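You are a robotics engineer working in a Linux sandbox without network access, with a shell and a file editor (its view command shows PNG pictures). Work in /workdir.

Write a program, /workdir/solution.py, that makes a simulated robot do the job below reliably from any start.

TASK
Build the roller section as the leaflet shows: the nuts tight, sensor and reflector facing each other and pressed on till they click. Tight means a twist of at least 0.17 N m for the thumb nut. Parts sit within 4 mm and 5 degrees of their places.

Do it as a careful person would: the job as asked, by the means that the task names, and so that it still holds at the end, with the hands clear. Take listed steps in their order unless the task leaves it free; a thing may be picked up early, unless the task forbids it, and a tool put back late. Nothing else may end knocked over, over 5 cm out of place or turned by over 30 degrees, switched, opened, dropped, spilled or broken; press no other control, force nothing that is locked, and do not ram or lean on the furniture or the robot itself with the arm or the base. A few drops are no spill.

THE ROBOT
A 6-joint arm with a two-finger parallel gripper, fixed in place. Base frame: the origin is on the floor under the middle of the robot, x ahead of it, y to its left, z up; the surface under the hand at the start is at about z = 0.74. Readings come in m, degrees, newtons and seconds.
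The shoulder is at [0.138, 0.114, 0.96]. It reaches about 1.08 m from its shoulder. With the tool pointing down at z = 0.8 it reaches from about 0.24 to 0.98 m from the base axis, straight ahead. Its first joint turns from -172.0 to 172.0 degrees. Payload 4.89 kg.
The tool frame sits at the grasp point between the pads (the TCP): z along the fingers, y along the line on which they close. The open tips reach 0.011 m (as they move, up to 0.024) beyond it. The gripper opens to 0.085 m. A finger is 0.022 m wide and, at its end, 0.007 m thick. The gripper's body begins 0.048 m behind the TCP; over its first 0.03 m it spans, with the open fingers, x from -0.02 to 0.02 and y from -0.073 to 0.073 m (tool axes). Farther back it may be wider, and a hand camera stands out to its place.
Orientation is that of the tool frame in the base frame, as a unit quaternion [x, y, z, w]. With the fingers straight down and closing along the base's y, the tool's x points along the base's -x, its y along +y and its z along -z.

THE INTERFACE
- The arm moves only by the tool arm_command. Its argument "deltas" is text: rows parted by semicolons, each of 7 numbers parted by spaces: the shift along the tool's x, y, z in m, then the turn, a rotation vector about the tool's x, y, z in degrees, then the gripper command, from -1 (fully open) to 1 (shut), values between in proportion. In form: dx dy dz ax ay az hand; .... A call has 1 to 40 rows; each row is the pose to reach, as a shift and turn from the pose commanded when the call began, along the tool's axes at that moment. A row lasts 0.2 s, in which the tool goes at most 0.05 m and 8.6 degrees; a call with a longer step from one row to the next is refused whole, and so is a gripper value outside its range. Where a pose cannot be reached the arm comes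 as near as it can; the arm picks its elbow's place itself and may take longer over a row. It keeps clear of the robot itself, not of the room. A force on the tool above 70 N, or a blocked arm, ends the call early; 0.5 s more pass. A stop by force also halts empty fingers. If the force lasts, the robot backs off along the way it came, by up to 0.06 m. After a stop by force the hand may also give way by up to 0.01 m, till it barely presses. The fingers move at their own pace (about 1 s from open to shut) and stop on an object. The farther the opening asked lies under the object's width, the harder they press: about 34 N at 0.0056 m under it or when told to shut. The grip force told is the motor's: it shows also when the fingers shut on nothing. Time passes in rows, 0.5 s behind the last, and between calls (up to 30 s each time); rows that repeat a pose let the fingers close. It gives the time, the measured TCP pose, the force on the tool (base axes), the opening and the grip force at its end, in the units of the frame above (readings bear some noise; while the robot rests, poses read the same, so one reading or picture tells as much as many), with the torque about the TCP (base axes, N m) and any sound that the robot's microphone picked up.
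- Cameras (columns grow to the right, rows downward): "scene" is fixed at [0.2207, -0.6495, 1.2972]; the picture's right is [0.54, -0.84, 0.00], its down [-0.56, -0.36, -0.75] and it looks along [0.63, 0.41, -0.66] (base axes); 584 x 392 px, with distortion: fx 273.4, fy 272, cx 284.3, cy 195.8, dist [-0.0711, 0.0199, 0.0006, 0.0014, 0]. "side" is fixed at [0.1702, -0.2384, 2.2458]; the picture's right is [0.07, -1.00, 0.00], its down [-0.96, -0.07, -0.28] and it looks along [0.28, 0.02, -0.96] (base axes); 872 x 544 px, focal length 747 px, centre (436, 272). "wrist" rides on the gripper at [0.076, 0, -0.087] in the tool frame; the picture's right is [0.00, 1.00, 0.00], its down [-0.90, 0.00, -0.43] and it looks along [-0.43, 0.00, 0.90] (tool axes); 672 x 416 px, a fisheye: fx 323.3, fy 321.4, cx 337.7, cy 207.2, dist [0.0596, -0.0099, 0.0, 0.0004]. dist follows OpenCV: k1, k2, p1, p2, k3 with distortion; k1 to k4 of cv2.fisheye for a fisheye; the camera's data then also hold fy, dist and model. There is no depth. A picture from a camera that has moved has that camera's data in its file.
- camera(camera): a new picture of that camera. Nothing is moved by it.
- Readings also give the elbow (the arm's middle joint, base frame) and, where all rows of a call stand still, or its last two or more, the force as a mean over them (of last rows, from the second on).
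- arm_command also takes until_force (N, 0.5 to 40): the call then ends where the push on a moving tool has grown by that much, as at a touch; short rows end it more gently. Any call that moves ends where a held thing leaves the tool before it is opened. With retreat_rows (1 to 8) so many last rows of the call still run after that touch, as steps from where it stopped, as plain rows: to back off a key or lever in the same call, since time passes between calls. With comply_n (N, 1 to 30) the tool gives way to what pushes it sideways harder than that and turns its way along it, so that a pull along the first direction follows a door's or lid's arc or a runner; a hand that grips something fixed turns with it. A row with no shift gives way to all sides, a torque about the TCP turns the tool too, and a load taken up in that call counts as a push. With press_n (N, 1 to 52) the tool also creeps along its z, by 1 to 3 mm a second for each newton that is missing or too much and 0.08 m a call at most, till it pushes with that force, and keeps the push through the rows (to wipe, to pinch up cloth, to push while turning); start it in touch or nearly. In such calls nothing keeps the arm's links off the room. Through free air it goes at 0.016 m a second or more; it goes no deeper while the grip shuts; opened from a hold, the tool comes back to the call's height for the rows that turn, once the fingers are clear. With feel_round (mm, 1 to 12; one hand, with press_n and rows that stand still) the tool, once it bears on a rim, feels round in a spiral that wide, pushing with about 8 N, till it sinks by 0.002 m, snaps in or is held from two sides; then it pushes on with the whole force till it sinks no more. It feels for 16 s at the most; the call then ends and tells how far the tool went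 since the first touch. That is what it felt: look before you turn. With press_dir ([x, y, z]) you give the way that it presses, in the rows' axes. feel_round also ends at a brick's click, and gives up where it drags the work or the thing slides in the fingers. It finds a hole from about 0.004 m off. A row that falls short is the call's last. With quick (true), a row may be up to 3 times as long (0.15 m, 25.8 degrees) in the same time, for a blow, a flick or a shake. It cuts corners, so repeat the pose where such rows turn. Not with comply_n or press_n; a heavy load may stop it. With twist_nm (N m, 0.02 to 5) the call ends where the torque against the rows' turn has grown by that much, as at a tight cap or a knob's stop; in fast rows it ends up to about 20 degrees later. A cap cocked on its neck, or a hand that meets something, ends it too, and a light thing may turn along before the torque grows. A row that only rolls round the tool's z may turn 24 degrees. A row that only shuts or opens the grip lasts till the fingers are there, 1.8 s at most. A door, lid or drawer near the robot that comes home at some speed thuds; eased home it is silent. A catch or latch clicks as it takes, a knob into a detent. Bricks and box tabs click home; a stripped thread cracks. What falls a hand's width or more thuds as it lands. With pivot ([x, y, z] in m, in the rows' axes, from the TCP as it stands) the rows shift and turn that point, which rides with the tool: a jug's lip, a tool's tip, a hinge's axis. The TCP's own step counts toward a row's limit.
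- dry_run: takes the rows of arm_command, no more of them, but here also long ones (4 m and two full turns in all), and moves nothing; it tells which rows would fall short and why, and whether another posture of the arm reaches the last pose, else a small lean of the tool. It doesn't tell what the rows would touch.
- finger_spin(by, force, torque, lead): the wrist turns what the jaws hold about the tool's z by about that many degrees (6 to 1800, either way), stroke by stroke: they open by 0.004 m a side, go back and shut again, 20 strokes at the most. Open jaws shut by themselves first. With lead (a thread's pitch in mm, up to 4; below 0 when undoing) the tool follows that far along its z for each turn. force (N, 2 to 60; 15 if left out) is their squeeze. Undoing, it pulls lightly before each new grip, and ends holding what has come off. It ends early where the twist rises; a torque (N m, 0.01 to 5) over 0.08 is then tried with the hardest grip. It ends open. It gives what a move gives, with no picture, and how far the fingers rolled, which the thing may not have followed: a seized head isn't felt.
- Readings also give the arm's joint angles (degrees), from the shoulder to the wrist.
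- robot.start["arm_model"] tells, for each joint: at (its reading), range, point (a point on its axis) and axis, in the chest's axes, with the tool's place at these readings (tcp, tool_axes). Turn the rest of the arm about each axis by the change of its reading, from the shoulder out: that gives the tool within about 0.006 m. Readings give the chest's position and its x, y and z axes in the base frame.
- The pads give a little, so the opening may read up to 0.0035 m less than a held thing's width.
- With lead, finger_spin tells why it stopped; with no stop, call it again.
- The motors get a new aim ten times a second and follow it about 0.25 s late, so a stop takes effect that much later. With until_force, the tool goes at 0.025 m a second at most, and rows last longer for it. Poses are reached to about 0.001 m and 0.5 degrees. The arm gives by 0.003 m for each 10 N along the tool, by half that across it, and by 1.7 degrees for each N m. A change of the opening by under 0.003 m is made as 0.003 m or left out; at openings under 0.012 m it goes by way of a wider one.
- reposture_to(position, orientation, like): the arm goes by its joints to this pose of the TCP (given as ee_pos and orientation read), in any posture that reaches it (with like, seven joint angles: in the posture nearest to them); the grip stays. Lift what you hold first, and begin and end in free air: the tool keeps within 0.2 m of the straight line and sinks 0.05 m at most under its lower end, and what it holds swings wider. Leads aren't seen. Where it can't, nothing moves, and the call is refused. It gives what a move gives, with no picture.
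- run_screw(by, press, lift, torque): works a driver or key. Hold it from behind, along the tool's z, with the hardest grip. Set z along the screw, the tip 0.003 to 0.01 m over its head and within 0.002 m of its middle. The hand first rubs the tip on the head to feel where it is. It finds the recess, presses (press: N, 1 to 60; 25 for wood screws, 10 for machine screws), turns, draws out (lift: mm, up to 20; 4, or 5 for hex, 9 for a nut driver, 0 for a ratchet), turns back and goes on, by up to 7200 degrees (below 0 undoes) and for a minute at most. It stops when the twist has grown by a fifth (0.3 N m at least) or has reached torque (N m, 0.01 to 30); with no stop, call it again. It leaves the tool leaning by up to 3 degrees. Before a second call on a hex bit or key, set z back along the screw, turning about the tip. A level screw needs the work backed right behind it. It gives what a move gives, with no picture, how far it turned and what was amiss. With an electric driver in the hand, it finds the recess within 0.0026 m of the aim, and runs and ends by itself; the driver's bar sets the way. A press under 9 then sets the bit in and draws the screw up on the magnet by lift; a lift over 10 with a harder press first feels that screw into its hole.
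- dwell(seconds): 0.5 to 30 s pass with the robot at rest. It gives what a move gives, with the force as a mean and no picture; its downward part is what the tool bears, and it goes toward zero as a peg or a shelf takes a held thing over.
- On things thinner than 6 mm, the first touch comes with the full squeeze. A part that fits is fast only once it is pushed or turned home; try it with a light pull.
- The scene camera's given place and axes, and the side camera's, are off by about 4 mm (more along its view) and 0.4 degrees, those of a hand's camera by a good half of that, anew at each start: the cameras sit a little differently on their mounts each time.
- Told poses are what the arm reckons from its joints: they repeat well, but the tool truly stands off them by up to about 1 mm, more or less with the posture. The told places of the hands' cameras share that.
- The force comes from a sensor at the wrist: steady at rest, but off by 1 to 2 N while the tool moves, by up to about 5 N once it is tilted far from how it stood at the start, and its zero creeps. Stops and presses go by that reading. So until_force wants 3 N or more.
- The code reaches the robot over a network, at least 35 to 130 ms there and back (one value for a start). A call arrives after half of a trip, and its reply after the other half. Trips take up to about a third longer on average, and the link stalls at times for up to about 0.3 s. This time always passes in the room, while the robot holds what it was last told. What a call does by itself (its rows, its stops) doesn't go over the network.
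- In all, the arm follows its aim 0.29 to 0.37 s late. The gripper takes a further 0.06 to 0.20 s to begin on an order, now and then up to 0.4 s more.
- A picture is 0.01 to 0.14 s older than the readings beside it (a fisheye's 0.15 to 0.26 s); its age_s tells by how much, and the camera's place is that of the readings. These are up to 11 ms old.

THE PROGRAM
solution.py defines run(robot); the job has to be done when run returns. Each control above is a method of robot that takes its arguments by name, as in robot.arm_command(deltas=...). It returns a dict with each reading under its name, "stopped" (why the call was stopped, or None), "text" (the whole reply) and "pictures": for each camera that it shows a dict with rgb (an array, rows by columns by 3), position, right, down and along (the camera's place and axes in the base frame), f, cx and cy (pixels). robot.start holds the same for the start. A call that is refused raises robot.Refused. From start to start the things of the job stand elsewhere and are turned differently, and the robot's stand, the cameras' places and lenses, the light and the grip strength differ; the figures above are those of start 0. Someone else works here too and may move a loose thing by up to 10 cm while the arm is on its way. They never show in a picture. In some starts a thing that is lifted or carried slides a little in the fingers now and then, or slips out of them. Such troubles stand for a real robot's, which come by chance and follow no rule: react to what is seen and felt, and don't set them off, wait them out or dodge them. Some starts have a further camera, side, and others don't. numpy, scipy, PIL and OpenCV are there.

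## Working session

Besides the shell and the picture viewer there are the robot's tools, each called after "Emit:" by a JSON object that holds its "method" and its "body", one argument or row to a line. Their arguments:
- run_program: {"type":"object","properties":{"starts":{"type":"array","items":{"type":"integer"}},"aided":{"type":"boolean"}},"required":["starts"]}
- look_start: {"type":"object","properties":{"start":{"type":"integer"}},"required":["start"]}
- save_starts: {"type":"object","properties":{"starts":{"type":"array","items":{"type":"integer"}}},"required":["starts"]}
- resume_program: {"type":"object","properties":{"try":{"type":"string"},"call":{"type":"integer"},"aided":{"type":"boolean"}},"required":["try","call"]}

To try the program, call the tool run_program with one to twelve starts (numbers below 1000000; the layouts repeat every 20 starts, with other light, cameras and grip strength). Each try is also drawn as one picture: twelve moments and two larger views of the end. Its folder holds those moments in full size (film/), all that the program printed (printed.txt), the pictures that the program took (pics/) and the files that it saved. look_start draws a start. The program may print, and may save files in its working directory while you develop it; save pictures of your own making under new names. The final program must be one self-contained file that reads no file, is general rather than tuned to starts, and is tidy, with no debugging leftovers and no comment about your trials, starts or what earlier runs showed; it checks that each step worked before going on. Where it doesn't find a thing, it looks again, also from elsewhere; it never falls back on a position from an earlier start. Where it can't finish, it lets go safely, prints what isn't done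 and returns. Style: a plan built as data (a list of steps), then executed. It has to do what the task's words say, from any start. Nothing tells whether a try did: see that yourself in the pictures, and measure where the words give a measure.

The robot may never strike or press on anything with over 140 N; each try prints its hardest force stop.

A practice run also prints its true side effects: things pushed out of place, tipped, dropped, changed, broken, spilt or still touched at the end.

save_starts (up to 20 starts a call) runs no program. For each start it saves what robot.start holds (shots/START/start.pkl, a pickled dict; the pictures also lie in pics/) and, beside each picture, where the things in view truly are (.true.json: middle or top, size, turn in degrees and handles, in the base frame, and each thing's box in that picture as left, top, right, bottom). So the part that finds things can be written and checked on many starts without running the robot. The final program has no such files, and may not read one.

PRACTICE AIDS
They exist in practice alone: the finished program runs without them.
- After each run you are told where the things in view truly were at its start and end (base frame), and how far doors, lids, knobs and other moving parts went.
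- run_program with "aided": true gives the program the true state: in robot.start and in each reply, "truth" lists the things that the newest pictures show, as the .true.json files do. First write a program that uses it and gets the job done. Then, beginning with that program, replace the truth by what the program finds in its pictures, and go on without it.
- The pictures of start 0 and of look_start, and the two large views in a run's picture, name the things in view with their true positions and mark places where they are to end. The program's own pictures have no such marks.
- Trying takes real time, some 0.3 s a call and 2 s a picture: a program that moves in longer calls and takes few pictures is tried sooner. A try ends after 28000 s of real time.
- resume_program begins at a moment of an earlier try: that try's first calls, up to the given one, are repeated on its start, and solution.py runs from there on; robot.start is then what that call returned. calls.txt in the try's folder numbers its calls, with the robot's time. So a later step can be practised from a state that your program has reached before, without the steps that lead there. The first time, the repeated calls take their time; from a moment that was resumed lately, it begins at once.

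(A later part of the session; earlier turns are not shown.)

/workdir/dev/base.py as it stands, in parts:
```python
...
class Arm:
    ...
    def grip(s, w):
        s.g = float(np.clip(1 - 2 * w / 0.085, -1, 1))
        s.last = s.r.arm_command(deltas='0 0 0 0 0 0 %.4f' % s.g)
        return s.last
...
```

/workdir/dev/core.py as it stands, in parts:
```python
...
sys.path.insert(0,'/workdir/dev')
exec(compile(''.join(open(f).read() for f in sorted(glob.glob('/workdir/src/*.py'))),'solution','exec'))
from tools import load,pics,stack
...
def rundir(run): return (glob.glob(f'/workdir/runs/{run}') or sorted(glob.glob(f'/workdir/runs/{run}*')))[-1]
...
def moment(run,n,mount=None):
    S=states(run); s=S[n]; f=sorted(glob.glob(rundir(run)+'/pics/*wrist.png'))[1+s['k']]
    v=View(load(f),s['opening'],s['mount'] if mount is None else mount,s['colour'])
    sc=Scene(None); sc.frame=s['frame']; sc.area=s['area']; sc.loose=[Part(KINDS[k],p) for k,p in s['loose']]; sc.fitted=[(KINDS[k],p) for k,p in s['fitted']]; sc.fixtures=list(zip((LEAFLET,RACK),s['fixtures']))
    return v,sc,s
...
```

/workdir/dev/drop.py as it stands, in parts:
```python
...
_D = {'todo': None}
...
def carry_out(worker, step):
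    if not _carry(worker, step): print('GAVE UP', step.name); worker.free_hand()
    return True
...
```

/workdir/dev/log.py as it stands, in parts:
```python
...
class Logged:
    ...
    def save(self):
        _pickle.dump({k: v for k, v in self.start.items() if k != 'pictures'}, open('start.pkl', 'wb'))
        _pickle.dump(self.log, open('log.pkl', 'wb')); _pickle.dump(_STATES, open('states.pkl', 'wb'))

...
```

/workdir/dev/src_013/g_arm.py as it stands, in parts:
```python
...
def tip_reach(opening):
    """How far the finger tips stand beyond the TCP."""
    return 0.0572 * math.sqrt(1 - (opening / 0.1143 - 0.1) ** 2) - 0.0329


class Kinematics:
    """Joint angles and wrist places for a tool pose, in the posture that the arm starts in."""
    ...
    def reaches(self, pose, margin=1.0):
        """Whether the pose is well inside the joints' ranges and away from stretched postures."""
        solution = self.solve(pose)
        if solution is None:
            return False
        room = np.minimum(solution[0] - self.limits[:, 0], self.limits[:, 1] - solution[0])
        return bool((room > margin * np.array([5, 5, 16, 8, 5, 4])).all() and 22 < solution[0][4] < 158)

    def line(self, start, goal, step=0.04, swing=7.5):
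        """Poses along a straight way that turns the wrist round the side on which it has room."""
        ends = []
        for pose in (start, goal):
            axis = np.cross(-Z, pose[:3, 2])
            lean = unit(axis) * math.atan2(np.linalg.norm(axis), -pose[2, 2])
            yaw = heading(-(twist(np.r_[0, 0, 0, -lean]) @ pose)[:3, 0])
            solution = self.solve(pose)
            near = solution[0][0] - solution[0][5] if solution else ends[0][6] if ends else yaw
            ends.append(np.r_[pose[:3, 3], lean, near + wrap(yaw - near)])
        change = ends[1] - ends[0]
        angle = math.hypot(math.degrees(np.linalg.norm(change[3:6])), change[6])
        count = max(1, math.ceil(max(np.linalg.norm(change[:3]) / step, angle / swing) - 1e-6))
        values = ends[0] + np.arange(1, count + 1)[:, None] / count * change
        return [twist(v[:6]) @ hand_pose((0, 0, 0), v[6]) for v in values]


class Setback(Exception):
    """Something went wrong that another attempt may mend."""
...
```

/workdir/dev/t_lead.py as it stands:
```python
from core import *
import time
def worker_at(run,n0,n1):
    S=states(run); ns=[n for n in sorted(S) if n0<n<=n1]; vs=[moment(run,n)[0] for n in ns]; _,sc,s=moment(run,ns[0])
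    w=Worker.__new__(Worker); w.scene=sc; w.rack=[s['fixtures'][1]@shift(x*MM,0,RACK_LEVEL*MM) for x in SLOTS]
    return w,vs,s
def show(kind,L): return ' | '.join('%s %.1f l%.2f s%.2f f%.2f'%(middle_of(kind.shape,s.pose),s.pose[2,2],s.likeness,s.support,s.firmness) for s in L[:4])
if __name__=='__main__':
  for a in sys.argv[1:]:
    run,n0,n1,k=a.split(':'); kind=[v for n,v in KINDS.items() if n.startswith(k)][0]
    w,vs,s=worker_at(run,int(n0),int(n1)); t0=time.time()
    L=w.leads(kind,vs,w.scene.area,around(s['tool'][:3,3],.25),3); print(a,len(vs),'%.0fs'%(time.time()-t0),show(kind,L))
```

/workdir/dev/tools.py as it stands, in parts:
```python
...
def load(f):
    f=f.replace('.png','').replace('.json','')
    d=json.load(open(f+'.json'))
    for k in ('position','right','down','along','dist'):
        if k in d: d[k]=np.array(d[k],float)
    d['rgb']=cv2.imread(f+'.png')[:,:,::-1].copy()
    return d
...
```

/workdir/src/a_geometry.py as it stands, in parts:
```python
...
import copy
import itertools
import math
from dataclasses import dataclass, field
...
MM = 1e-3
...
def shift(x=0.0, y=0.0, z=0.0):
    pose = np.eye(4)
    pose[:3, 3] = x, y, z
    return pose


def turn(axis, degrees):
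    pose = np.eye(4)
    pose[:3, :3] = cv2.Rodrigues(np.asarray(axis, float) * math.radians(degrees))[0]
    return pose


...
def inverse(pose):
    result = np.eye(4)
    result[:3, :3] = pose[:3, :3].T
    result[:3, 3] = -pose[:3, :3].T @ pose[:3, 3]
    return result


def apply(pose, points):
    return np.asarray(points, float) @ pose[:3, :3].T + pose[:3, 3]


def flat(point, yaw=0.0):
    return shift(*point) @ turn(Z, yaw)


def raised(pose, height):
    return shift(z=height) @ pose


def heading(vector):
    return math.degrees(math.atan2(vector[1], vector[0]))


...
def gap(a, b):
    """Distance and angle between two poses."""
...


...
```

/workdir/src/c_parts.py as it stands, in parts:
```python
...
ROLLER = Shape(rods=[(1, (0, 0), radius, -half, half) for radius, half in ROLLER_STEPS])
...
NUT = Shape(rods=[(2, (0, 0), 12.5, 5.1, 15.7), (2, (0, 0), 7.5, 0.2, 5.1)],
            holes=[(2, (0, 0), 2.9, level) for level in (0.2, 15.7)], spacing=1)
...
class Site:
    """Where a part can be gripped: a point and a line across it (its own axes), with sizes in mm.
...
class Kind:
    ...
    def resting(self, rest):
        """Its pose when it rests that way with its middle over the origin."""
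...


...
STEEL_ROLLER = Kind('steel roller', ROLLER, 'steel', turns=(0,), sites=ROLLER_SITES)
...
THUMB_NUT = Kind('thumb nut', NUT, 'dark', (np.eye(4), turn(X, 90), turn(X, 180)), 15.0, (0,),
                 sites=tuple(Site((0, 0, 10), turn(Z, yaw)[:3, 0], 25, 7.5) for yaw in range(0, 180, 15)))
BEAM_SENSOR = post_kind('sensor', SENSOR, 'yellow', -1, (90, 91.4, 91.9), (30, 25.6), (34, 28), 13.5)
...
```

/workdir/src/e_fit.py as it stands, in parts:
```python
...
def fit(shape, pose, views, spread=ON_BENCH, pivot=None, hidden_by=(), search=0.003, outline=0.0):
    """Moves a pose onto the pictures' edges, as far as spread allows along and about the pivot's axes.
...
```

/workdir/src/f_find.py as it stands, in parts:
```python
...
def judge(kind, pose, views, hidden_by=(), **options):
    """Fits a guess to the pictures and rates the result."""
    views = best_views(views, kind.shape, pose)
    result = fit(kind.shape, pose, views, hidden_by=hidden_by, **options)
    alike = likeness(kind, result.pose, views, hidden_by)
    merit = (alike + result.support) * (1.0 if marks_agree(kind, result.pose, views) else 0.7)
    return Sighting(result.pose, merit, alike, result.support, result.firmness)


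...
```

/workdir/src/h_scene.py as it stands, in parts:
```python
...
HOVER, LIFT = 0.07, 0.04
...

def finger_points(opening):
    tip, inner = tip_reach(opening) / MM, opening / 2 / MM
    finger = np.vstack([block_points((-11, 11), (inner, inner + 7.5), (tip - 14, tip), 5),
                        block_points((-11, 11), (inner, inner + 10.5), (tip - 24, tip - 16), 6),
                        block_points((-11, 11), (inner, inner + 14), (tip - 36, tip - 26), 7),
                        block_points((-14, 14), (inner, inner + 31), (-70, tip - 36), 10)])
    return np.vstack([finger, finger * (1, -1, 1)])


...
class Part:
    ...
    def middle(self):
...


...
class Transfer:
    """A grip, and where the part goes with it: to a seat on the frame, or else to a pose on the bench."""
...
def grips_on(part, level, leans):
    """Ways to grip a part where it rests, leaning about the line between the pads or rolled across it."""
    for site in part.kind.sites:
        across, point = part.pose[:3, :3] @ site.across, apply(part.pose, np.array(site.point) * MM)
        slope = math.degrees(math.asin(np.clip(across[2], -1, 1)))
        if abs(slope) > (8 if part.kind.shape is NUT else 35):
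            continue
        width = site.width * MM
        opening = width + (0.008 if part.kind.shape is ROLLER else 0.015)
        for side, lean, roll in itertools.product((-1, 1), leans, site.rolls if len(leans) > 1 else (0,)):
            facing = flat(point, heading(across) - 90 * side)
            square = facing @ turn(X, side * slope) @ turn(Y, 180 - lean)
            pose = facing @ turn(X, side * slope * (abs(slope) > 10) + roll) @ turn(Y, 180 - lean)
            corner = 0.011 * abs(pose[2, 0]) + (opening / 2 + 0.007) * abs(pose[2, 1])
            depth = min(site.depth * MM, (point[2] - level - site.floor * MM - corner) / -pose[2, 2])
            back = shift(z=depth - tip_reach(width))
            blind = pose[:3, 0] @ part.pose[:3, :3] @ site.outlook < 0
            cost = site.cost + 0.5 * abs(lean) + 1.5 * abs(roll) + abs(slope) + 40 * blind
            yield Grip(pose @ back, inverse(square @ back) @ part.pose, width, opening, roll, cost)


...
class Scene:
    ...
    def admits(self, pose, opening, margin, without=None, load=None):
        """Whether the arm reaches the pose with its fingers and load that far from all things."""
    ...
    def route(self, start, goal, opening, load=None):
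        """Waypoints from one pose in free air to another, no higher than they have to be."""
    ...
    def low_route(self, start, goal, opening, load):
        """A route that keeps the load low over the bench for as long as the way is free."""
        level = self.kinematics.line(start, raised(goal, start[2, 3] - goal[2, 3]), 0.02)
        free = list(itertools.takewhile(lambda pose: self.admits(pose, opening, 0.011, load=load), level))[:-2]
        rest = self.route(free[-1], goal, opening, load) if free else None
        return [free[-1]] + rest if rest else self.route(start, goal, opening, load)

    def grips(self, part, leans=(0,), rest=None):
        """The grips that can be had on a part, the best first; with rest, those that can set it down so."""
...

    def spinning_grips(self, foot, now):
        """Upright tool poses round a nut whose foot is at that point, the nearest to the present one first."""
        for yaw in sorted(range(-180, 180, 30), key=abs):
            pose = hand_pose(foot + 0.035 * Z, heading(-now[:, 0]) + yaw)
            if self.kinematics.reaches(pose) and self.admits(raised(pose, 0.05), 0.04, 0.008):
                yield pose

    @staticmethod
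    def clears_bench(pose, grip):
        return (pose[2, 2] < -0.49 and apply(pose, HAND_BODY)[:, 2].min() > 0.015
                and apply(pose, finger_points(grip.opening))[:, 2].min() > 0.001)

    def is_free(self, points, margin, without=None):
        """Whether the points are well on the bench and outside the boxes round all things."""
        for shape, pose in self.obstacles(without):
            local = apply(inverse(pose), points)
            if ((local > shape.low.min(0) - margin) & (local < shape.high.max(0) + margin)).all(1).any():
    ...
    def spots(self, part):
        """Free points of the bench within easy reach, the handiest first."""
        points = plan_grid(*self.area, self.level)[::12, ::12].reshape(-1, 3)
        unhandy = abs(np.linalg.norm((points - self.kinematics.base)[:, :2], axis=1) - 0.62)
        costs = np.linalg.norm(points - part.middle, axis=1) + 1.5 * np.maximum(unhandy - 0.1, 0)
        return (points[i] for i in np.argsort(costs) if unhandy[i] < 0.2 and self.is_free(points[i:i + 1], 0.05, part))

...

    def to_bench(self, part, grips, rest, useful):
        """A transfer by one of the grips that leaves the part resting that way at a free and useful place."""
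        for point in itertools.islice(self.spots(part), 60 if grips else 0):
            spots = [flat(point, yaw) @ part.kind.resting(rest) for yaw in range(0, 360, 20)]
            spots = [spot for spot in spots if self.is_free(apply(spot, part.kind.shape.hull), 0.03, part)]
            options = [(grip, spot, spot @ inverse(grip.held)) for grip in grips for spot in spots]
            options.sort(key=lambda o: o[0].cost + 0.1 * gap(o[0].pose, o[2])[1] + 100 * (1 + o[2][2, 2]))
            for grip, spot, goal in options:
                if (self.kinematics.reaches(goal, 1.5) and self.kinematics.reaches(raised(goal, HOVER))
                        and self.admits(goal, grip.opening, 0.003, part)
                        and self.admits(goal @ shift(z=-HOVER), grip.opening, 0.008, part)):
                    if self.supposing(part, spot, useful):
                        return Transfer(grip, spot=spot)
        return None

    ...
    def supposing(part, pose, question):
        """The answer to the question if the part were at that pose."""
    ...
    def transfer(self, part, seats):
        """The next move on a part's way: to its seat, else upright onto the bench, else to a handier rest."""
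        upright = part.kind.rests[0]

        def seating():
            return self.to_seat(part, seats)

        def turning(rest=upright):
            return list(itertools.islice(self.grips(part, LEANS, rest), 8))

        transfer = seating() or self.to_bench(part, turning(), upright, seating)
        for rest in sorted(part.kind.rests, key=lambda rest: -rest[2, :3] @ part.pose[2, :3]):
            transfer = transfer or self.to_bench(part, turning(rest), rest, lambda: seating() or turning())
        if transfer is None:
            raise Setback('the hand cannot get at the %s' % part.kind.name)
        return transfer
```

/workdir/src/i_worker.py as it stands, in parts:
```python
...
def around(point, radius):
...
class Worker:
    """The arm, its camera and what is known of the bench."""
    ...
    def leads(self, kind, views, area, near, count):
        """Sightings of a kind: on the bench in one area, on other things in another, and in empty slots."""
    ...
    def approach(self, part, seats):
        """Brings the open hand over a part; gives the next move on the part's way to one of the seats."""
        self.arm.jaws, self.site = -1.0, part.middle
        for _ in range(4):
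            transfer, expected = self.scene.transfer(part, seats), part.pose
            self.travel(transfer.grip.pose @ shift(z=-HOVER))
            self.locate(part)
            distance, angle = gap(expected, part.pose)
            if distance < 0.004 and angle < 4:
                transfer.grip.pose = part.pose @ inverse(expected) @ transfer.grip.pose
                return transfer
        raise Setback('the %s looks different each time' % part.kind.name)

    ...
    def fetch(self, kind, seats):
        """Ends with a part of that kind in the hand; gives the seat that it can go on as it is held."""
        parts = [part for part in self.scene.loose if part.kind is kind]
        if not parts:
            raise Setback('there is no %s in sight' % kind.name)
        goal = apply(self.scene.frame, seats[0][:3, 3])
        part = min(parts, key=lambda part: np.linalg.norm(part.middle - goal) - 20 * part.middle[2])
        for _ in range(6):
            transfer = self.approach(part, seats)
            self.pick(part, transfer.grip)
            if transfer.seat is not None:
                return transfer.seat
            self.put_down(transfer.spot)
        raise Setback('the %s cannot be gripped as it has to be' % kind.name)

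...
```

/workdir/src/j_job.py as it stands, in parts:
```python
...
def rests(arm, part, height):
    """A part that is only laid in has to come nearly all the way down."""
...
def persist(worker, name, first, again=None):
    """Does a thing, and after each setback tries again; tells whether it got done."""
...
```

```bash
cd /workdir && cat > dev/ed.py <<'E'
def sub(f,a,b):
    f='/workdir/src/'+f+'.py'; s=open(f).read(); assert s.count(a)==1,(f,a,s.count(a)); open(f,'w').write(s.replace(a,b))
E
cd dev && python3 - <<'E'
from ed import sub
sub('h_scene',"""            depth = min(site.depth * MM, (point[2] - level - site.floor * MM - corner) / -pose[2, 2])
            back = shift(z=depth - tip_reach(width))
""","""            too_low = max(0.0, level + site.floor * MM + corner - point[2] - site.depth * MM * pose[2, 2])
            away = pose[2, :3] if part.kind.shape is NUT else Z / pose[2, 2]
            back = shift(*(site.depth * MM - tip_reach(width)) * Z + too_low * away)
""")
sub('f_find',"""    result = fit(kind.shape, pose, views, hidden_by=hidden_by, **options)
""","""    result = fit(kind.shape, pose, views, hidden_by=hidden_by, **options)
    if kind.shape is ROLLER:
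        result.pose = result.pose @ turn(Y, heading(result.pose[2, [2, 0]]))
""")
sub('h_scene',"""        level = self.kinematics.line(start, raised(goal, start[2, 3] - goal[2, 3]), 0.02)
        free = list(itertools.takewhile(lambda pose: self.admits(pose, opening, 0.011, load=load), level))[:-2]
        rest = self.route(free[-1], goal, opening, load) if free else None
        return [free[-1]] + rest if rest else self.route(start, goal, opening, load)
""","""        ends = []
        for end in raised(goal, start[2, 3] - goal[2, 3]), shift(*(goal - start)[:2, 3]) @ start:
            level = self.kinematics.line(start, end, 0.02)
            free = list(itertools.takewhile(lambda pose: self.admits(pose, opening, 0.011, load=load), level))
            ends += free[-1:] if len(free) == len(level) else free[:-2][-1:]
        for end in sorted(ends, key=lambda end: np.dot(gap(end, goal), (1, 0.0003))):
            rest = self.route(end, goal, opening, load)
            if rest:
                return [end] + rest
        return self.route(start, goal, opening, load)
""")
sub('h_scene',"""        costs = np.linalg.norm(points - part.middle, axis=1) + 1.5 * np.maximum(unhandy - 0.1, 0)
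""","""        from_edge = abs(points[:, None, :2] - self.area).min((1, 2))
        costs = (np.linalg.norm(points - part.middle, axis=1) + 1.5 * np.maximum(unhandy - 0.1, 0)
                 + 2 * np.maximum(0.15 - from_edge, 0))
""")
sub('h_scene',"""        if transfer is None:
            raise Setback('the hand cannot get at the %s' % part.kind.name)
        return transfer
""","""        return transfer
""")
sub('i_worker',"""            transfer, expected = self.scene.transfer(part, seats), part.pose
""","""            transfer, expected = self.scene.transfer(part, seats), part.pose
            if transfer is None:
                raise Setback('the hand cannot get at the %s' % part.kind.name)
""")
sub('i_worker',"""        part = min(parts, key=lambda part: np.linalg.norm(part.middle - goal) - 20 * part.middle[2])
""","""        parts.sort(key=lambda part: np.linalg.norm(part.middle - goal) - 20 * part.middle[2])
        part = next((part for part in parts if self.scene.transfer(part, seats)), parts[0])
""")
E
cat t_plan.py | head -50
```

```text
from core import *
import time
for st in map(int,sys.argv[1:]) if sys.argv[1:] else range(20):
    S=pickle.load(open(f'/workdir/shots/{st}/start.pkl','rb'))
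    sc=Scene(Kinematics(S)); sc.area=np.array([[.385,-.84],[1.17,.55]])
    T=truth(st); sc.frame=[p for n,s,p in T if n=='roller frame'][0]
    sc.loose=[Part(KINDS[{'beam sensor':'sensor'}.get(n,n)],p) for n,s,p in T if n!='roller frame']
    for p in sc.loose:
        if p.kind.shape is not ROLLER: p.pose=raised(p.pose,0.74-apply(p.pose,p.kind.shape.corners)[:,2].min())
    out=[]
    def go(p,seats):
        t0=time.time(); o=[]
        for _ in range(4):
            try: t=sc.transfer(p,seats)
            except Setback as e: o.append('FAIL'); break
            if t.seat is not None: sc.loose.remove(p); sc.fitted.append((p.kind,t.seat)); break
            goal=t.spot@inverse(t.grip.held)
            r=sc.route(raised(t.grip.pose,LIFT),raised(goal,.03),t.grip.width,None)
            o.append('r%.2f l%d/%d w%d d%.2f->%d%s'%(np.hypot(*(p.middle-sc.kinematics.base)[:2]),math.degrees(math.acos(min(1,-t.grip.pose[2,2]))),t.grip.roll,t.grip.width*1e3,np.linalg.norm(p.middle-middle_of(p.kind.shape,t.spot)),math.degrees(math.acos(-goal[2,2])),'' if r else ' NOROUTE')); p.pose=t.spot
        if o: out.append(p.kind.name[-6:]+': '+' | '.join(o)+' (%.1fs)'%(time.time()-t0))
    for x,p in zip(SLOTS,[p for p in sc.loose if p.kind.shape is ROLLER]):
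        s=shift(x*MM,0,AXLE_LEVEL*MM); go(p,[s,s@turn(Z,180)])
    for a,p in zip((0,180),[p for p in sc.loose if p.kind is SIDE_GUIDE]): go(p,[turn(Z,a)@shift(0,.093,.047)])
    for (x,y),p in zip(STUDS,[p for p in sc.loose if p.kind is THUMB_NUT]): go(p,[shift(x*MM,y*MM,.059)@turn(Z,a) for a in range(0,360,30)])
    for k,y in ((BEAM_SENSOR,1),(THE_REFLECTOR,-1)):
        for p in [p for p in sc.loose if p.kind is k]: go(p,[shift(0,y*.124,.012)])
    print(st,'; '.join(out))
```

```bash
cd /workdir/dev && export OMP_NUM_THREADS=1 && python3 - <<'E'
s=open('t_plan.py').read()
s=s.replace("""            try: t=sc.transfer(p,seats)
            except Setback as e: o.append('FAIL'); break
""","""            t=sc.transfer(p,seats)
            if t is None: o.append('FAIL'); break
""")
s=s.replace("r=sc.route(raised(t.grip.pose,LIFT),raised(goal,.03),t.grip.width,None)","sc.loose.remove(p); r=sc.low_route(raised(t.grip.pose,LIFT),raised(goal,.03),t.grip.width,apply(t.grip.held,p.kind.shape.hull)); sc.loose.append(p)")
s=s.replace("'' if r else ' NOROUTE'","' z'+'/'.join('%d'%((q[2,3]-.74)*1e3) for q in r) if r else ' NOROUTE'")
s=s.replace("    out=[]\n","    out=[]\n    if os.environ.get('UD'):\n        for p in [p for p in sc.loose if p.kind is THUMB_NUT][:2]: p.pose=flat((*p.middle[:2],.74))@THUMB_NUT.resting(THUMB_NUT.rests[2])\n")
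s=s.replace("sc.area=np.array([[.385,-.84],[1.17,.55]])","sc.area=np.array([[.385,-.84],[1.17,.55]]) if st!=9 else np.array([[.335,-.74],[1.115,.65]])")
open('t_plan.py','w').write(s)
E
UD=1 python3 t_plan.py 0 9 13 2 | cut -c1-600
python3 - <<'E'
from t_lead import *
w,vs,s=worker_at('020_start13',58,82); w.scene.kinematics=Kinematics(pickle.load(open(rundir('020_start13')+'/start.pkl','rb')))
w.scene.loose=moment('020_start13',82)[1].loose
L=w.leads(STEEL_ROLLER,vs,around(np.array([.679,.107]),.02),around(np.array([.679,.107]),.02),2); print(show(STEEL_ROLLER,L))
p=Part(STEEL_ROLLER,L[0].pose); w.scene.loose.append(p); st=shift(-.1,0,.039); print(w.scene.transfer(p,[st,st@turn(Z,180)]) is not None)
E
```

```text
Still running in the background as job /tmp/bash_jobs.1000/b87176ea7d73 (pid 6397).
```

```bash
cat /tmp/bash_jobs.1000/b87176ea7d73/stdout /tmp/bash_jobs.1000/b87176ea7d73/stderr; ps aux | grep python | head
```

```text
agent     6419  0.0  0.0   4320  2644 ?        S    07:36   0:00 grep python
```

```bash
kill -- -$(cat /tmp/bash_jobs.1000/b87176ea7d73/pid); cd /workdir/dev && export OMP_NUM_THREADS=1 && python3 - <<'E'
from ed import sub
s=open('/workdir/src/h_scene.py').read()
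a=s.index("    def to_bench"); b=s.index("    @staticmethod\n    def supposing")
s=s[:a]+'''    def settings_down(self, part, grips, rest):
        """Transfers by one of the grips that leave the part resting that way at a free place, the best first."""
        for point in itertools.islice(self.spots(part), 60 if grips else 0):
            options = []
            for spot in (flat(point, yaw) @ part.kind.resting(rest) for yaw in range(0, 360, 20)):
                if self.is_free(apply(spot, part.kind.shape.hull), 0.03, part):
                    goals = [(grip, spot @ inverse(grip.held)) for grip in grips]
                    options += [(grip.cost + 0.1 * gap(grip.pose, goal)[1] + 100 * (1 + goal[2, 2]), goal, grip, spot)
                                for grip, goal in goals if self.kinematics.reaches(goal, 1.5)]
            possible = (Transfer(grip, spot=spot) for _, goal, grip, spot in sorted(options, key=lambda o: o[0])
                        if self.kinematics.reaches(raised(goal, HOVER)) and self.admits(goal, grip.opening, 0.003, part)
                        and self.admits(goal @ shift(z=-HOVER), grip.opening, 0.008, part))
            yield from itertools.islice(possible, 12)

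    def to_bench(self, part, grips, rest, useful):
        """The best of those transfers after which the part is in a useful place, if there is one."""
        return next((transfer for transfer in itertools.islice(self.settings_down(part, grips, rest), 100)
                     if self.supposing(part, transfer.spot, useful)), None)

'''+s[b:]
open('/workdir/src/h_scene.py','w').write(s)
E
(timeout 500 python3 -u t_plan.py 0 1 2 3 4 5 6 7 8 9 10 11 12 13 14 15 16 17 18 19 > /tmp/p1.txt &) ; UD=1 timeout 400 python3 -u t_plan.py 0 9 | cut -c1-500; cat /tmp/p1.txt | cut -c1-260
```

```text
0 mb nut: FAIL (8.2s); mb nut: FAIL (8.3s); sensor: r0.99 l29/0 w19 d0.26->30 z86/86/76/76 | r0.72 l44/0 w30 d0.03->45 z66/86/112/112 (0.3s); lector: r0.65 l53/0 w39 d0.08->43 z64/104/119/119 (0.1s)
9 mb nut: FAIL (9.1s); mb nut: FAIL (9.2s); sensor: r0.62 l59/0 w30 d0.04->30 z63/83/116/116 (0.1s); lector: r0.51 l59/0 w39 d0.15->36 z62/82/123/123 (0.1s)
0 sensor: r0.99 l29/0 w19 d0.26->30 z86/86/76/76 | r0.72 l44/0 w30 d0.03->45 z66/86/112/112 (0.3s); lector: r0.65 l53/0 w39 d0.08->43 z64/104/119/119 (0.2s)
1 sensor: r0.92 l14/0 w30 d0.20->14 z67/67/57/57 | r0.72 l59/0 w30 d0.03->30 z63/83/116/116 (0.3s); lector: r0.76 l59/0 w39 d0.05->36 z62/102/123/123 (0.1s)
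2 mb nut: r0.98 l14/0 w25 d0.25->14 z67/67/57/57 (0.4s); sensor: r0.89 l0/0 w30 d0.17->0 z68/68/58/58 | r0.72 l30/0 w30 d0.03->59 z67/87/108/108 (0.3s); lector: r0.75 l0/0 w39 d0.03->0 z64/64/54/54 | r0.72 l59/0 w39 d0.04->36 z62/82/123/123 (0.4s)
3 sensor: r1.00 l30/0 w19 d0.28->30 z86/86/76/76 | r0.72 l59/0 w30 d0.03->30 z63/83/116/116 (0.3s); lector: r0.97 l15/0 w19 d0.25->16 z89/89/78/78 | r0.72 l59/0 w39 d0.04->36 z62/82/123/123 (0.2s)
4 mb nut: r0.93 l14/0 w25 d0.22->14 z67/67/57/57 (0.3s); sensor: r0.71 l44/0 w30 d0.03->45 z66/86/112/112 (0.1s); lector: r0.80 l0/0 w39 d0.07->0 z64/64/54/54 | r0.73 l53/0 w39 d0.04->43 z64/84/119/119 (0.2s)
5 mb nut: r1.01 l29/0 w25 d0.29->29 z68/68/58/58 (0.4s); sensor: r0.50 l59/0 w30 d0.07->30 z63/83/116/116 (0.1s); lector: r0.79 l59/0 w39 d0.08->36 z62/102/123/123 (0.1s)
6 mb nut: r0.95 l14/0 w25 d0.23->14 z67/67/57/57 (0.3s); sensor: r0.78 l59/0 w30 d0.07->30 z63/83/116/116 (0.1s); lector: r0.73 l59/0 w39 d0.11->36 z62/82/123/123 (0.1s)
7 sensor: r0.75 l0/0 w30 d0.03->0 z68/68/58/58 | r0.72 l30/0 w30 d0.03->59 z67/87/108/108 (0.2s); lector: r0.48 l59/0 w39 d0.12->36 z62/82/123/123 (0.1s)
8 sensor: r0.67 l59/0 w30 d0.03->30 z63/83/116/116 (0.1s); lector: r0.82 l0/0 w39 d0.11->0 z64/64/54/54 | r0.72 l59/0 w39 d0.04->36 z62/82/123/123 (0.2s)
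9 mb nut: r0.34 l14/0 w25 d0.18->14 z67/67/57/57 (0.4s); sensor: r0.62 l59/0 w30 d0.03->30 z63/83/116/116 (0.1s); lector: r0.51 l59/0 w39 d0.14->36 z62/82/123/123 (0.1s)
10 mb nut: r0.95 l14/0 w25 d0.23->14 z67/67/57/57 (0.4s); mb nut: r0.93 l14/0 w25 d0.19->14 z67/67/57/57 (0.4s); sensor: r0.77 l59/0 w30 d0.05->30 z63/83/116/116 (0.1s); lector: r0.67 l59/0 w39 d0.04->36 z62/82/123/123 (0.1s)
11 mb nut: r1.00 l29/0 w25 d0.28->29 z68/68/58/58 (0.4s); sensor: r0.64 l30/0 w30 d0.03->59 z67/87/108/108 (0.1s); lector: r0.92 l15/0 w39 d0.20->14 z66/66/56/56 | r0.72 l53/0 w39 d0.04->43 z64/84/119/119 (0.4s)
12 mb nut: r1.01 l29/0 w25 d0.29->29 z68/68/58/58 (0.4s); sensor: r0.56 l59/0 w30 d0.06->30 z63/83/116/116 (0.1s); lector: r0.86 l59/0 w39 d0.15->36 z62/82/123/123 (0.1s)
13 mb nut: r0.98 l29/0 w25 d0.26->29 z68/68/58/58 (0.4s); mb nut: r0.99 l29/0 w25 d0.27->29 z68/68/58/58 (0.3s); sensor: r0.78 l0/0 w30 d0.07->0 z68/68/58/58 | r0.72 l44/0 w30 d0.03->45 z66/86/112/112 (0.3s); lector: r0.87 l0/0 w39 d0.14->0 z64/64/54/54 | r0.7
14 sensor: r0.79 l0/0 w30 d0.07->0 z68/68/58/58 | r0.72 l30/0 w30 d0.03->59 z67/87/108/108 (0.2s); lector: r0.94 l15/0 w19 d0.22->16 z89/89/78/78 | r0.72 l59/0 w39 d0.04->36 z62/82/123/123 (0.2s)
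15 sensor: r0.76 l0/0 w30 d0.04->0 z68/68/58/58 | r0.78 l44/0 w30 d0.03->45 z66/86/112/112 (0.6s); lector: r0.78 l59/0 w39 d0.11->36 z62/102/123/123 (0.1s)
16 sensor: r0.56 l53/0 w30 d0.07->37 z64/84/115/115 (0.1s); lector: r0.67 l59/0 w39 d0.07->36 z62/102/123/123 (0.1s)
17 mb nut: r1.01 l29/0 w25 d0.29->29 z68/68/58/58 (0.4s); mb nut: r0.95 l14/0 w25 d0.21->14 z67/67/57/57 (0.4s); sensor: r0.80 l45/0 w30 d0.08->45 z66/86/112/112 (0.1s); lector: r0.85 l0/0 w39 d0.13->0 z64/64/54/54 | r0.72 l59/0 w39 d0.04->36 z62/82/123/123 (0
18  guide: r0.96 l14/15 w5 d0.28->0 z75/75/66/66 (0.4s); sensor: r0.66 l29/0 w30 d0.03->60 z67/87/108/108 (0.1s); lector: r0.81 l59/0 w39 d0.10->36 z62/82/123/123 (0.1s)
19 mb nut: r0.93 l14/0 w25 d0.22->14 z67/67/57/57 (0.3s); sensor: r0.81 l59/0 w30 d0.10->30 z63/83/116/116 (0.1s); lector: r0.97 l29/0 w39 d0.25->29 z67/67/56/56 | r0.72 l44/0 w39 d0.04->51 z65/85/115/115 (0.4s)
```

```bash
cd /workdir/dev && export OMP_NUM_THREADS=1 && python3 - <<'E'
from ed import sub
sub('c_parts',"""sites=tuple(Site((0, 0, 10), turn(Z, yaw)[:3, 0], 25, 7.5) for yaw in range(0, 180, 15)))""",
"""sites=tuple(Site((0, 0, 10), turn(Z, yaw)[:3, 0], 25, depth, 8 * (7.5 - depth))
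                             for yaw in range(0, 180, 15) for depth in (7.5, 5.5, 3)))""")
s=open('t_plan.py').read()
s=s.replace("o.append('r%.2f l%d/%d","o.append('c%d '%t.grip.cost+'r%.2f l%d/%d")
open('t_plan.py','w').write(s)
E
(UD=1 timeout 200 python3 -u t_plan.py 2 13 > /tmp/p1.txt &) ; UD=1 timeout 200 python3 -u t_plan.py 0 9 | cut -c1-500; sleep 5; cat /tmp/p1.txt | cut -c1-500
```

```text
0 mb nut: c51 r0.76 l29/0 w25 d0.01->60 z68/68/52/52 | c66 r0.76 l59/0 w25 d0.00->30 z63/63/57/57 (24.7s); mb nut: FAIL (24.4s); sensor: c45 r0.99 l29/0 w19 d0.26->30 z86/86/76/76 | c22 r0.72 l44/0 w30 d0.03->45 z66/86/112/112 (0.3s); lector: c26 r0.65 l53/0 w39 d0.08->43 z64/104/119/119 (0.2s)
9 mb nut: c26 r0.64 l53/0 w25 d0.03->36 z65/65/55/55 | c66 r0.66 l59/0 w25 d0.00->30 z63/63/57/57 (24.8s); mb nut: c30 r0.34 l59/0 w25 d0.18->30 z63/63/56/56 | c66 r0.52 l59/0 w25 d0.00->30 z63/63/57/57 (25.3s); sensor: c30 r0.62 l59/0 w30 d0.03->30 z63/83/116/116 (0.1s); lector: c30 r0.51 l59/0 w39 d0.14->36 z62/82/123/123 (0.1s)
2 mb nut: FAIL (23.7s); mb nut: c30 r0.64 l59/0 w25 d0.01->30 z63/63/56/56 | c66 r0.63 l59/0 w25 d0.00->30 z63/63/57/57 (24.8s); mb nut: c7 r0.98 l14/0 w25 d0.25->14 z67/67/57/57 (0.9s); sensor: c0 r0.89 l0/0 w30 d0.17->0 z68/68/58/58 | c15 r0.72 l30/0 w30 d0.03->59 z67/87/108/108 (0.3s); lector: c0 r0.75 l0/0 w39 d0.03->0 z64/64/54/54 | c30 r0.72 l59/0 w39 d0.04->36 z62/82/123/123 (0.4s)
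13 mb nut: c51 r0.75 l29/0 w25 d0.03->60 z68/68/52/52 | c62 r0.72 l53/0 w25 d0.00->37 z65/65/56/56 (24.4s); mb nut: FAIL (25.1s); mb nut: c15 r0.99 l29/0 w25 d0.27->29 z68/68/58/58 (0.9s); sensor: c0 r0.78 l0/0 w30 d0.07->0 z68/68/58/58 | c22 r0.72 l44/0 w30 d0.03->45 z66/86/112/112 (0.3s); lector: c0 r0.87 l0/0 w39 d0.14->0 z64/64/54/54 | c30 r0.73 l59/0 w39 d0.04->36 z62/82/123/123 (0.4s)
```

```bash
cd /workdir/dev && export OMP_NUM_THREADS=1 && timeout 200 python3 - <<'E'
from t_lead import *
t0=time.time()
w,vs,s=worker_at('020_start13',58,82); w.scene.kinematics=Kinematics(pickle.load(open(rundir('020_start13')+'/start.pkl','rb')))
w.scene.loose=moment('020_start13',82)[1].loose
L=w.leads(STEEL_ROLLER,vs,around(np.array([.679,.107]),.02),around(np.array([.679,.107]),.02),2); print(show(STEEL_ROLLER,L),time.time()-t0)
p=Part(STEEL_ROLLER,L[0].pose); w.scene.loose.append(p); st=shift(-.1,0,.039); print(w.scene.transfer(p,[st,st@turn(Z,180)]) is not None,time.time()-t0)
E
```

```text
[0.6793 0.1069 0.7722] 1.0 l0.96 s0.67 f0.52 | [0.6794 0.1069 0.7722] 1.0 l0.96 s0.67 f0.53 | [0.6794 0.1069 0.772 ] 1.0 l0.96 s0.66 f0.51 | [0.6839 0.1008 0.7552] 1.0 l0.93 s0.42 f0.24 16.8683865070343
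True 16.908560276031494
```

```bash
cd /workdir/dev && export OMP_NUM_THREADS=1 && python3 - <<'E'
from ed import sub
sub('h_scene',"""        options = []
        for grip, seat in itertools.product(self.grips(part), seats):""","""        options = []
        for grip, seat in itertools.product(self.grips(part) if part.pose[2, 2] > 0.6 else (), seats):""")
sub('h_scene',"""def finger_points(opening):""","""@functools.lru_cache(maxsize=64)
def finger_points(opening):""")
sub('a_geometry',"import itertools\n","import functools\nimport itertools\n")
sub('h_scene',"""        for rest in sorted(part.kind.rests, key=lambda rest: -rest[2, :3] @ part.pose[2, :3]):
            transfer = transfer or self.to_bench(part, turning(rest), rest, lambda: seating() or turning())
        return transfer
""","""        rests = sorted(part.kind.rests, key=lambda rest: -rest[2, :3] @ part.pose[2, :3])
        for rest in rests:
            transfer = transfer or self.to_bench(part, turning(rest), rest, lambda: seating() or turning())
        actual = part.middle
        return transfer or self.to_bench(part, turning(rests[0]), rests[0],
                                         lambda: np.linalg.norm(part.middle - actual) > 0.08)
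""")
sub('h_scene',"else upright onto the bench, else to a handier rest.","else upright onto the bench, to a handier rest or aside.")
s=open('t_plan.py').read().replace('range(4)','range(6)'); open('t_plan.py','w').write(s)
E
(UD=1 timeout 300 python3 -u t_plan.py 2 13 5 > /tmp/p1.txt &) ; UD=1 timeout 300 python3 -u t_plan.py 0 9 6 | sed 's/sensor.*//' | cut -c1-600; sleep 15; cat /tmp/p1.txt | sed 's/sensor.*//'| cut -c1-600
```

```text
0 mb nut: c51 r0.76 l29/0 w25 d0.01->60 z68/68/52/52 | c66 r0.76 l59/0 w25 d0.00->30 z63/63/57/57 (6.3s); mb nut: c0 r0.77 l0/0 w25 d0.08->0 z65/65/55/55 | c51 r0.76 l29/0 w25 d0.00->60 z68/68/52/52 | c66 r0.76 l59/0 w25 d0.00->30 z63/63/57/57 (12.3s); 
9 mb nut: c26 r0.64 l53/0 w25 d0.03->36 z65/65/55/55 | c66 r0.66 l59/0 w25 d0.00->30 z63/63/57/57 (6.2s); mb nut: c30 r0.34 l59/0 w25 d0.18->30 z63/63/56/56 | c66 r0.52 l59/0 w25 d0.00->30 z63/63/57/57 (6.3s); 
6 mb nut: c0 r0.81 l0/0 w25 d0.17->0 z65/65/55/55 | c51 r0.68 l29/0 w25 d0.00->60 z68/68/52/52 | c66 r0.68 l59/0 w25 d0.00->30 z63/63/57/57 (12.2s); mb nut: c0 r0.86 l0/0 w25 d0.22->0 z65/65/55/55 | c51 r0.70 l29/0 w25 d0.00->60 z68/68/52/52 | c77 r0.70 l53/0 w25 d0.00->37 z65/65/56/56 (12.4s); mb nut: c7 r0.95 l14/0 w25 d0.23->14 z67/67/57/57 (0.7s); 
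2 mb nut: c0 r0.83 l0/0 w25 d0.19->0 z65/65/55/55 | c26 r0.71 l53/0 w25 d0.00->36 z65/65/55/55 | c62 r0.71 l53/0 w25 d0.00->37 z65/65/56/56 (12.4s); mb nut: c30 r0.64 l59/0 w25 d0.01->30 z63/63/56/56 | c66 r0.63 l59/0 w25 d0.00->30 z63/63/57/57 (6.4s); mb nut: c7 r0.98 l14/0 w25 d0.25->14 z67/67/57/57 (0.7s); 
13 mb nut: c51 r0.75 l29/0 w25 d0.03->60 z68/68/52/52 | c62 r0.72 l53/0 w25 d0.00->37 z65/65/56/56 (6.2s); mb nut: c15 r0.98 l29/0 w25 d0.26->29 z68/78/78/58 | c26 r0.72 l53/0 w25 d0.00->36 z65/65/55/55 | c66 r0.72 l59/0 w25 d0.00->30 z63/63/57/57 (12.4s); mb nut: c15 r0.99 l29/0 w25 d0.27->29 z68/68/58/58 (0.7s); 
5 mb nut: c51 r0.72 l29/0 w25 d0.01->60 z68/68/52/52 | c66 r0.72 l59/0 w25 d0.00->30 z63/63/57/57 (6.2s); mb nut: c51 r0.67 l29/0 w25 d0.01->60 z68/68/52/52 | c66 r0.68 l59/0 w25 d0.00->30 z63/63/57/57 (6.5s); mb nut: c15 r1.01 l29/0 w25 d0.29->29 z68/68/58/58 (0.7s); 
```

```bash
cd /workdir && cat dev/mkres; ls /tmp/*.py dev/*.py | head -50; grep -n "^ *4[4-6][0-9]" runs/020_start0/calls.txt | head -30 | cut -c1-100
```

```text
#!/usr/bin/env python3
# mkres RUN CALL extra... : dev build whose Worker is restored from the newest state at or before CALL
import sys,pickle,base64,subprocess
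run,call=sys.argv[1],int(sys.argv[2])
S=pickle.load(open(f'/workdir/runs/{run}/states.pkl','rb')); s=S[max(n for n in S if n<=call)]
st=pickle.load(open(f'/workdir/shots/{int(run.split("start")[1])%20}/start.pkl','rb')); st.pop('pictures',None)
try: st=pickle.load(open(f'/workdir/runs/{run}/start.pkl','rb'))
except OSError: pass
open('/tmp/res.py','w').write('''
import base64 as _b
_S, _ST = _pickle.loads(_b.b64decode(%r))
def restored(robot, kit):
    KINDS = {k.name: k for k in list(globals().values()) if isinstance(k, Kind)}
    now, robot.start = robot.start, _ST
    w = Worker(robot, kit); w.arm.take(now); s = _S; sc = w.scene
    w.mount, w.bench_colour, sc.frame, sc.area = s['mount'], s['colour'], s['frame'], s['area']
    sc.loose = [Part(KINDS[k], p) for k, p in s['loose']]; sc.fitted = [(KINDS[k], p) for k, p in s['fitted']]
    sc.fixtures = list(zip((LEAFLET, RACK), s['fixtures']))
    w.rack = [s['fixtures'][1] @ shift(x * MM, 0, RACK_LEVEL * MM) for x in SLOTS]
    w.arm.jaws = 1.0 if now['grasp_force'] > 5 else 1 - 2 * now['opening'] / FULL_OPENING
    if s['part']:
        w.part = Part(KINDS[s['part']], s.get('origin', s['tool'] @ s['held'])); w.arm.holding = now['opening']
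    if s['held'] is not None:
        w.slack = now["opening"] + 0.015; w.held = s["held"]; w.grip = Grip(s['tool'], s['held'], now['opening'], now['opening'] + 0.015, 0, 0)
    _T['n'] = %d
    return w
'''%(base64.b64encode(pickle.dumps((s,st))),call))
subprocess.run(['/workdir/dev/mk','/tmp/res.py']+sys.argv[3:])
/tmp/res.py
/tmp/t2.py
dev/base.py
dev/col.py
dev/core.py
dev/drop.py
dev/e1.py
dev/e2.py
dev/e3.py
dev/e4.py
dev/e5.py
dev/e6.py
dev/e7.py
dev/ed.py
dev/leaf.py
dev/leaf2.py
dev/log.py
dev/meas.py
dev/meas2.py
dev/mont.py
dev/nospin.py
dev/plot.py
dev/t_find.py
dev/t_frame.py
dev/t_frame2.py
dev/t_held.py
dev/t_lead.py
dev/t_leaf.py
dev/t_mh.py
dev/t_model.py
dev/t_model2.py
dev/t_nut.py
dev/t_nut2.py
dev/t_plan.py
dev/t_roll.py
dev/t_sens.py
dev/t_show.py
dev/t_steel.py
dev/t_ud.py
dev/tools.py
dev/tt.py
440:440 1111.7 s camera
441:441 1113.7 s arm_command
442:442 1115.0 s arm_command
443:443 1119.3 s arm_command
444:444 1119.3 s camera
445:445 1120.9 s arm_command
446:446 1123.6 s arm_command
447:447 1125.8 s arm_command
448:448 1127.3 s arm_command
449:449 1129.0 s arm_command
450:450 1131.1 s arm_command
451:451 1135.2 s arm_command
452:452 1135.2 s camera
453:453 1139.6 s arm_command
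454:454 1139.7 s camera
455:455 1144.0 s arm_command
456:456 1144.1 s camera
457:457 1149.5 s arm_command
458:458 1149.5 s camera
459:459 1152.7 s arm_command
460:460 1152.7 s camera
461:461 1155.9 s arm_command
462:462 1156.0 s camera
463:463 1159.7 s arm_command
464:464 1159.8 s camera
465:465 1162.5 s arm_command
466:466 1162.6 s camera
467:467 1165.8 s arm_command
468:468 1165.8 s camera
469:469 1178.4 s arm_command
```

```bash
cd /workdir && python3 - <<'E'
s=open('dev/drop.py').read()
s+='''
_plan = make_plan
def run(robot):
    robot = Logged(robot)
    try:
        plan = _plan()
        worker = Worker(robot, [step.kind for step in plan if step.action is place])
        persist(worker, 'survey', worker.survey)
        _D['rng'] = np.random.default_rng(int(abs(worker.scene.kinematics.base[:2]).sum() * 1e6) + 5)
        _D['todo'] = TODO; _D['n'] = dict.fromkeys(TODO, 0); _D['last'] = None
        for step in plan:
            if step.action is place and step.kind.name in TODO:
                if step.kind is THUMB_NUT: _D['n'][step.kind.name] = 0
                carry_out(worker, step)
    finally:
        robot.save()
TODO = {'thumb nut': [0]}
'''
open('dev/drop2.py','w').write(s)
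E
sed -i 's/    _T\[.n.\] = %d/    w.site = w.arm.pose[:3, 3]; _T["n"] = %d/' dev/mkres; dev/mk dev/drop2.py
```

```text
(no output)
```

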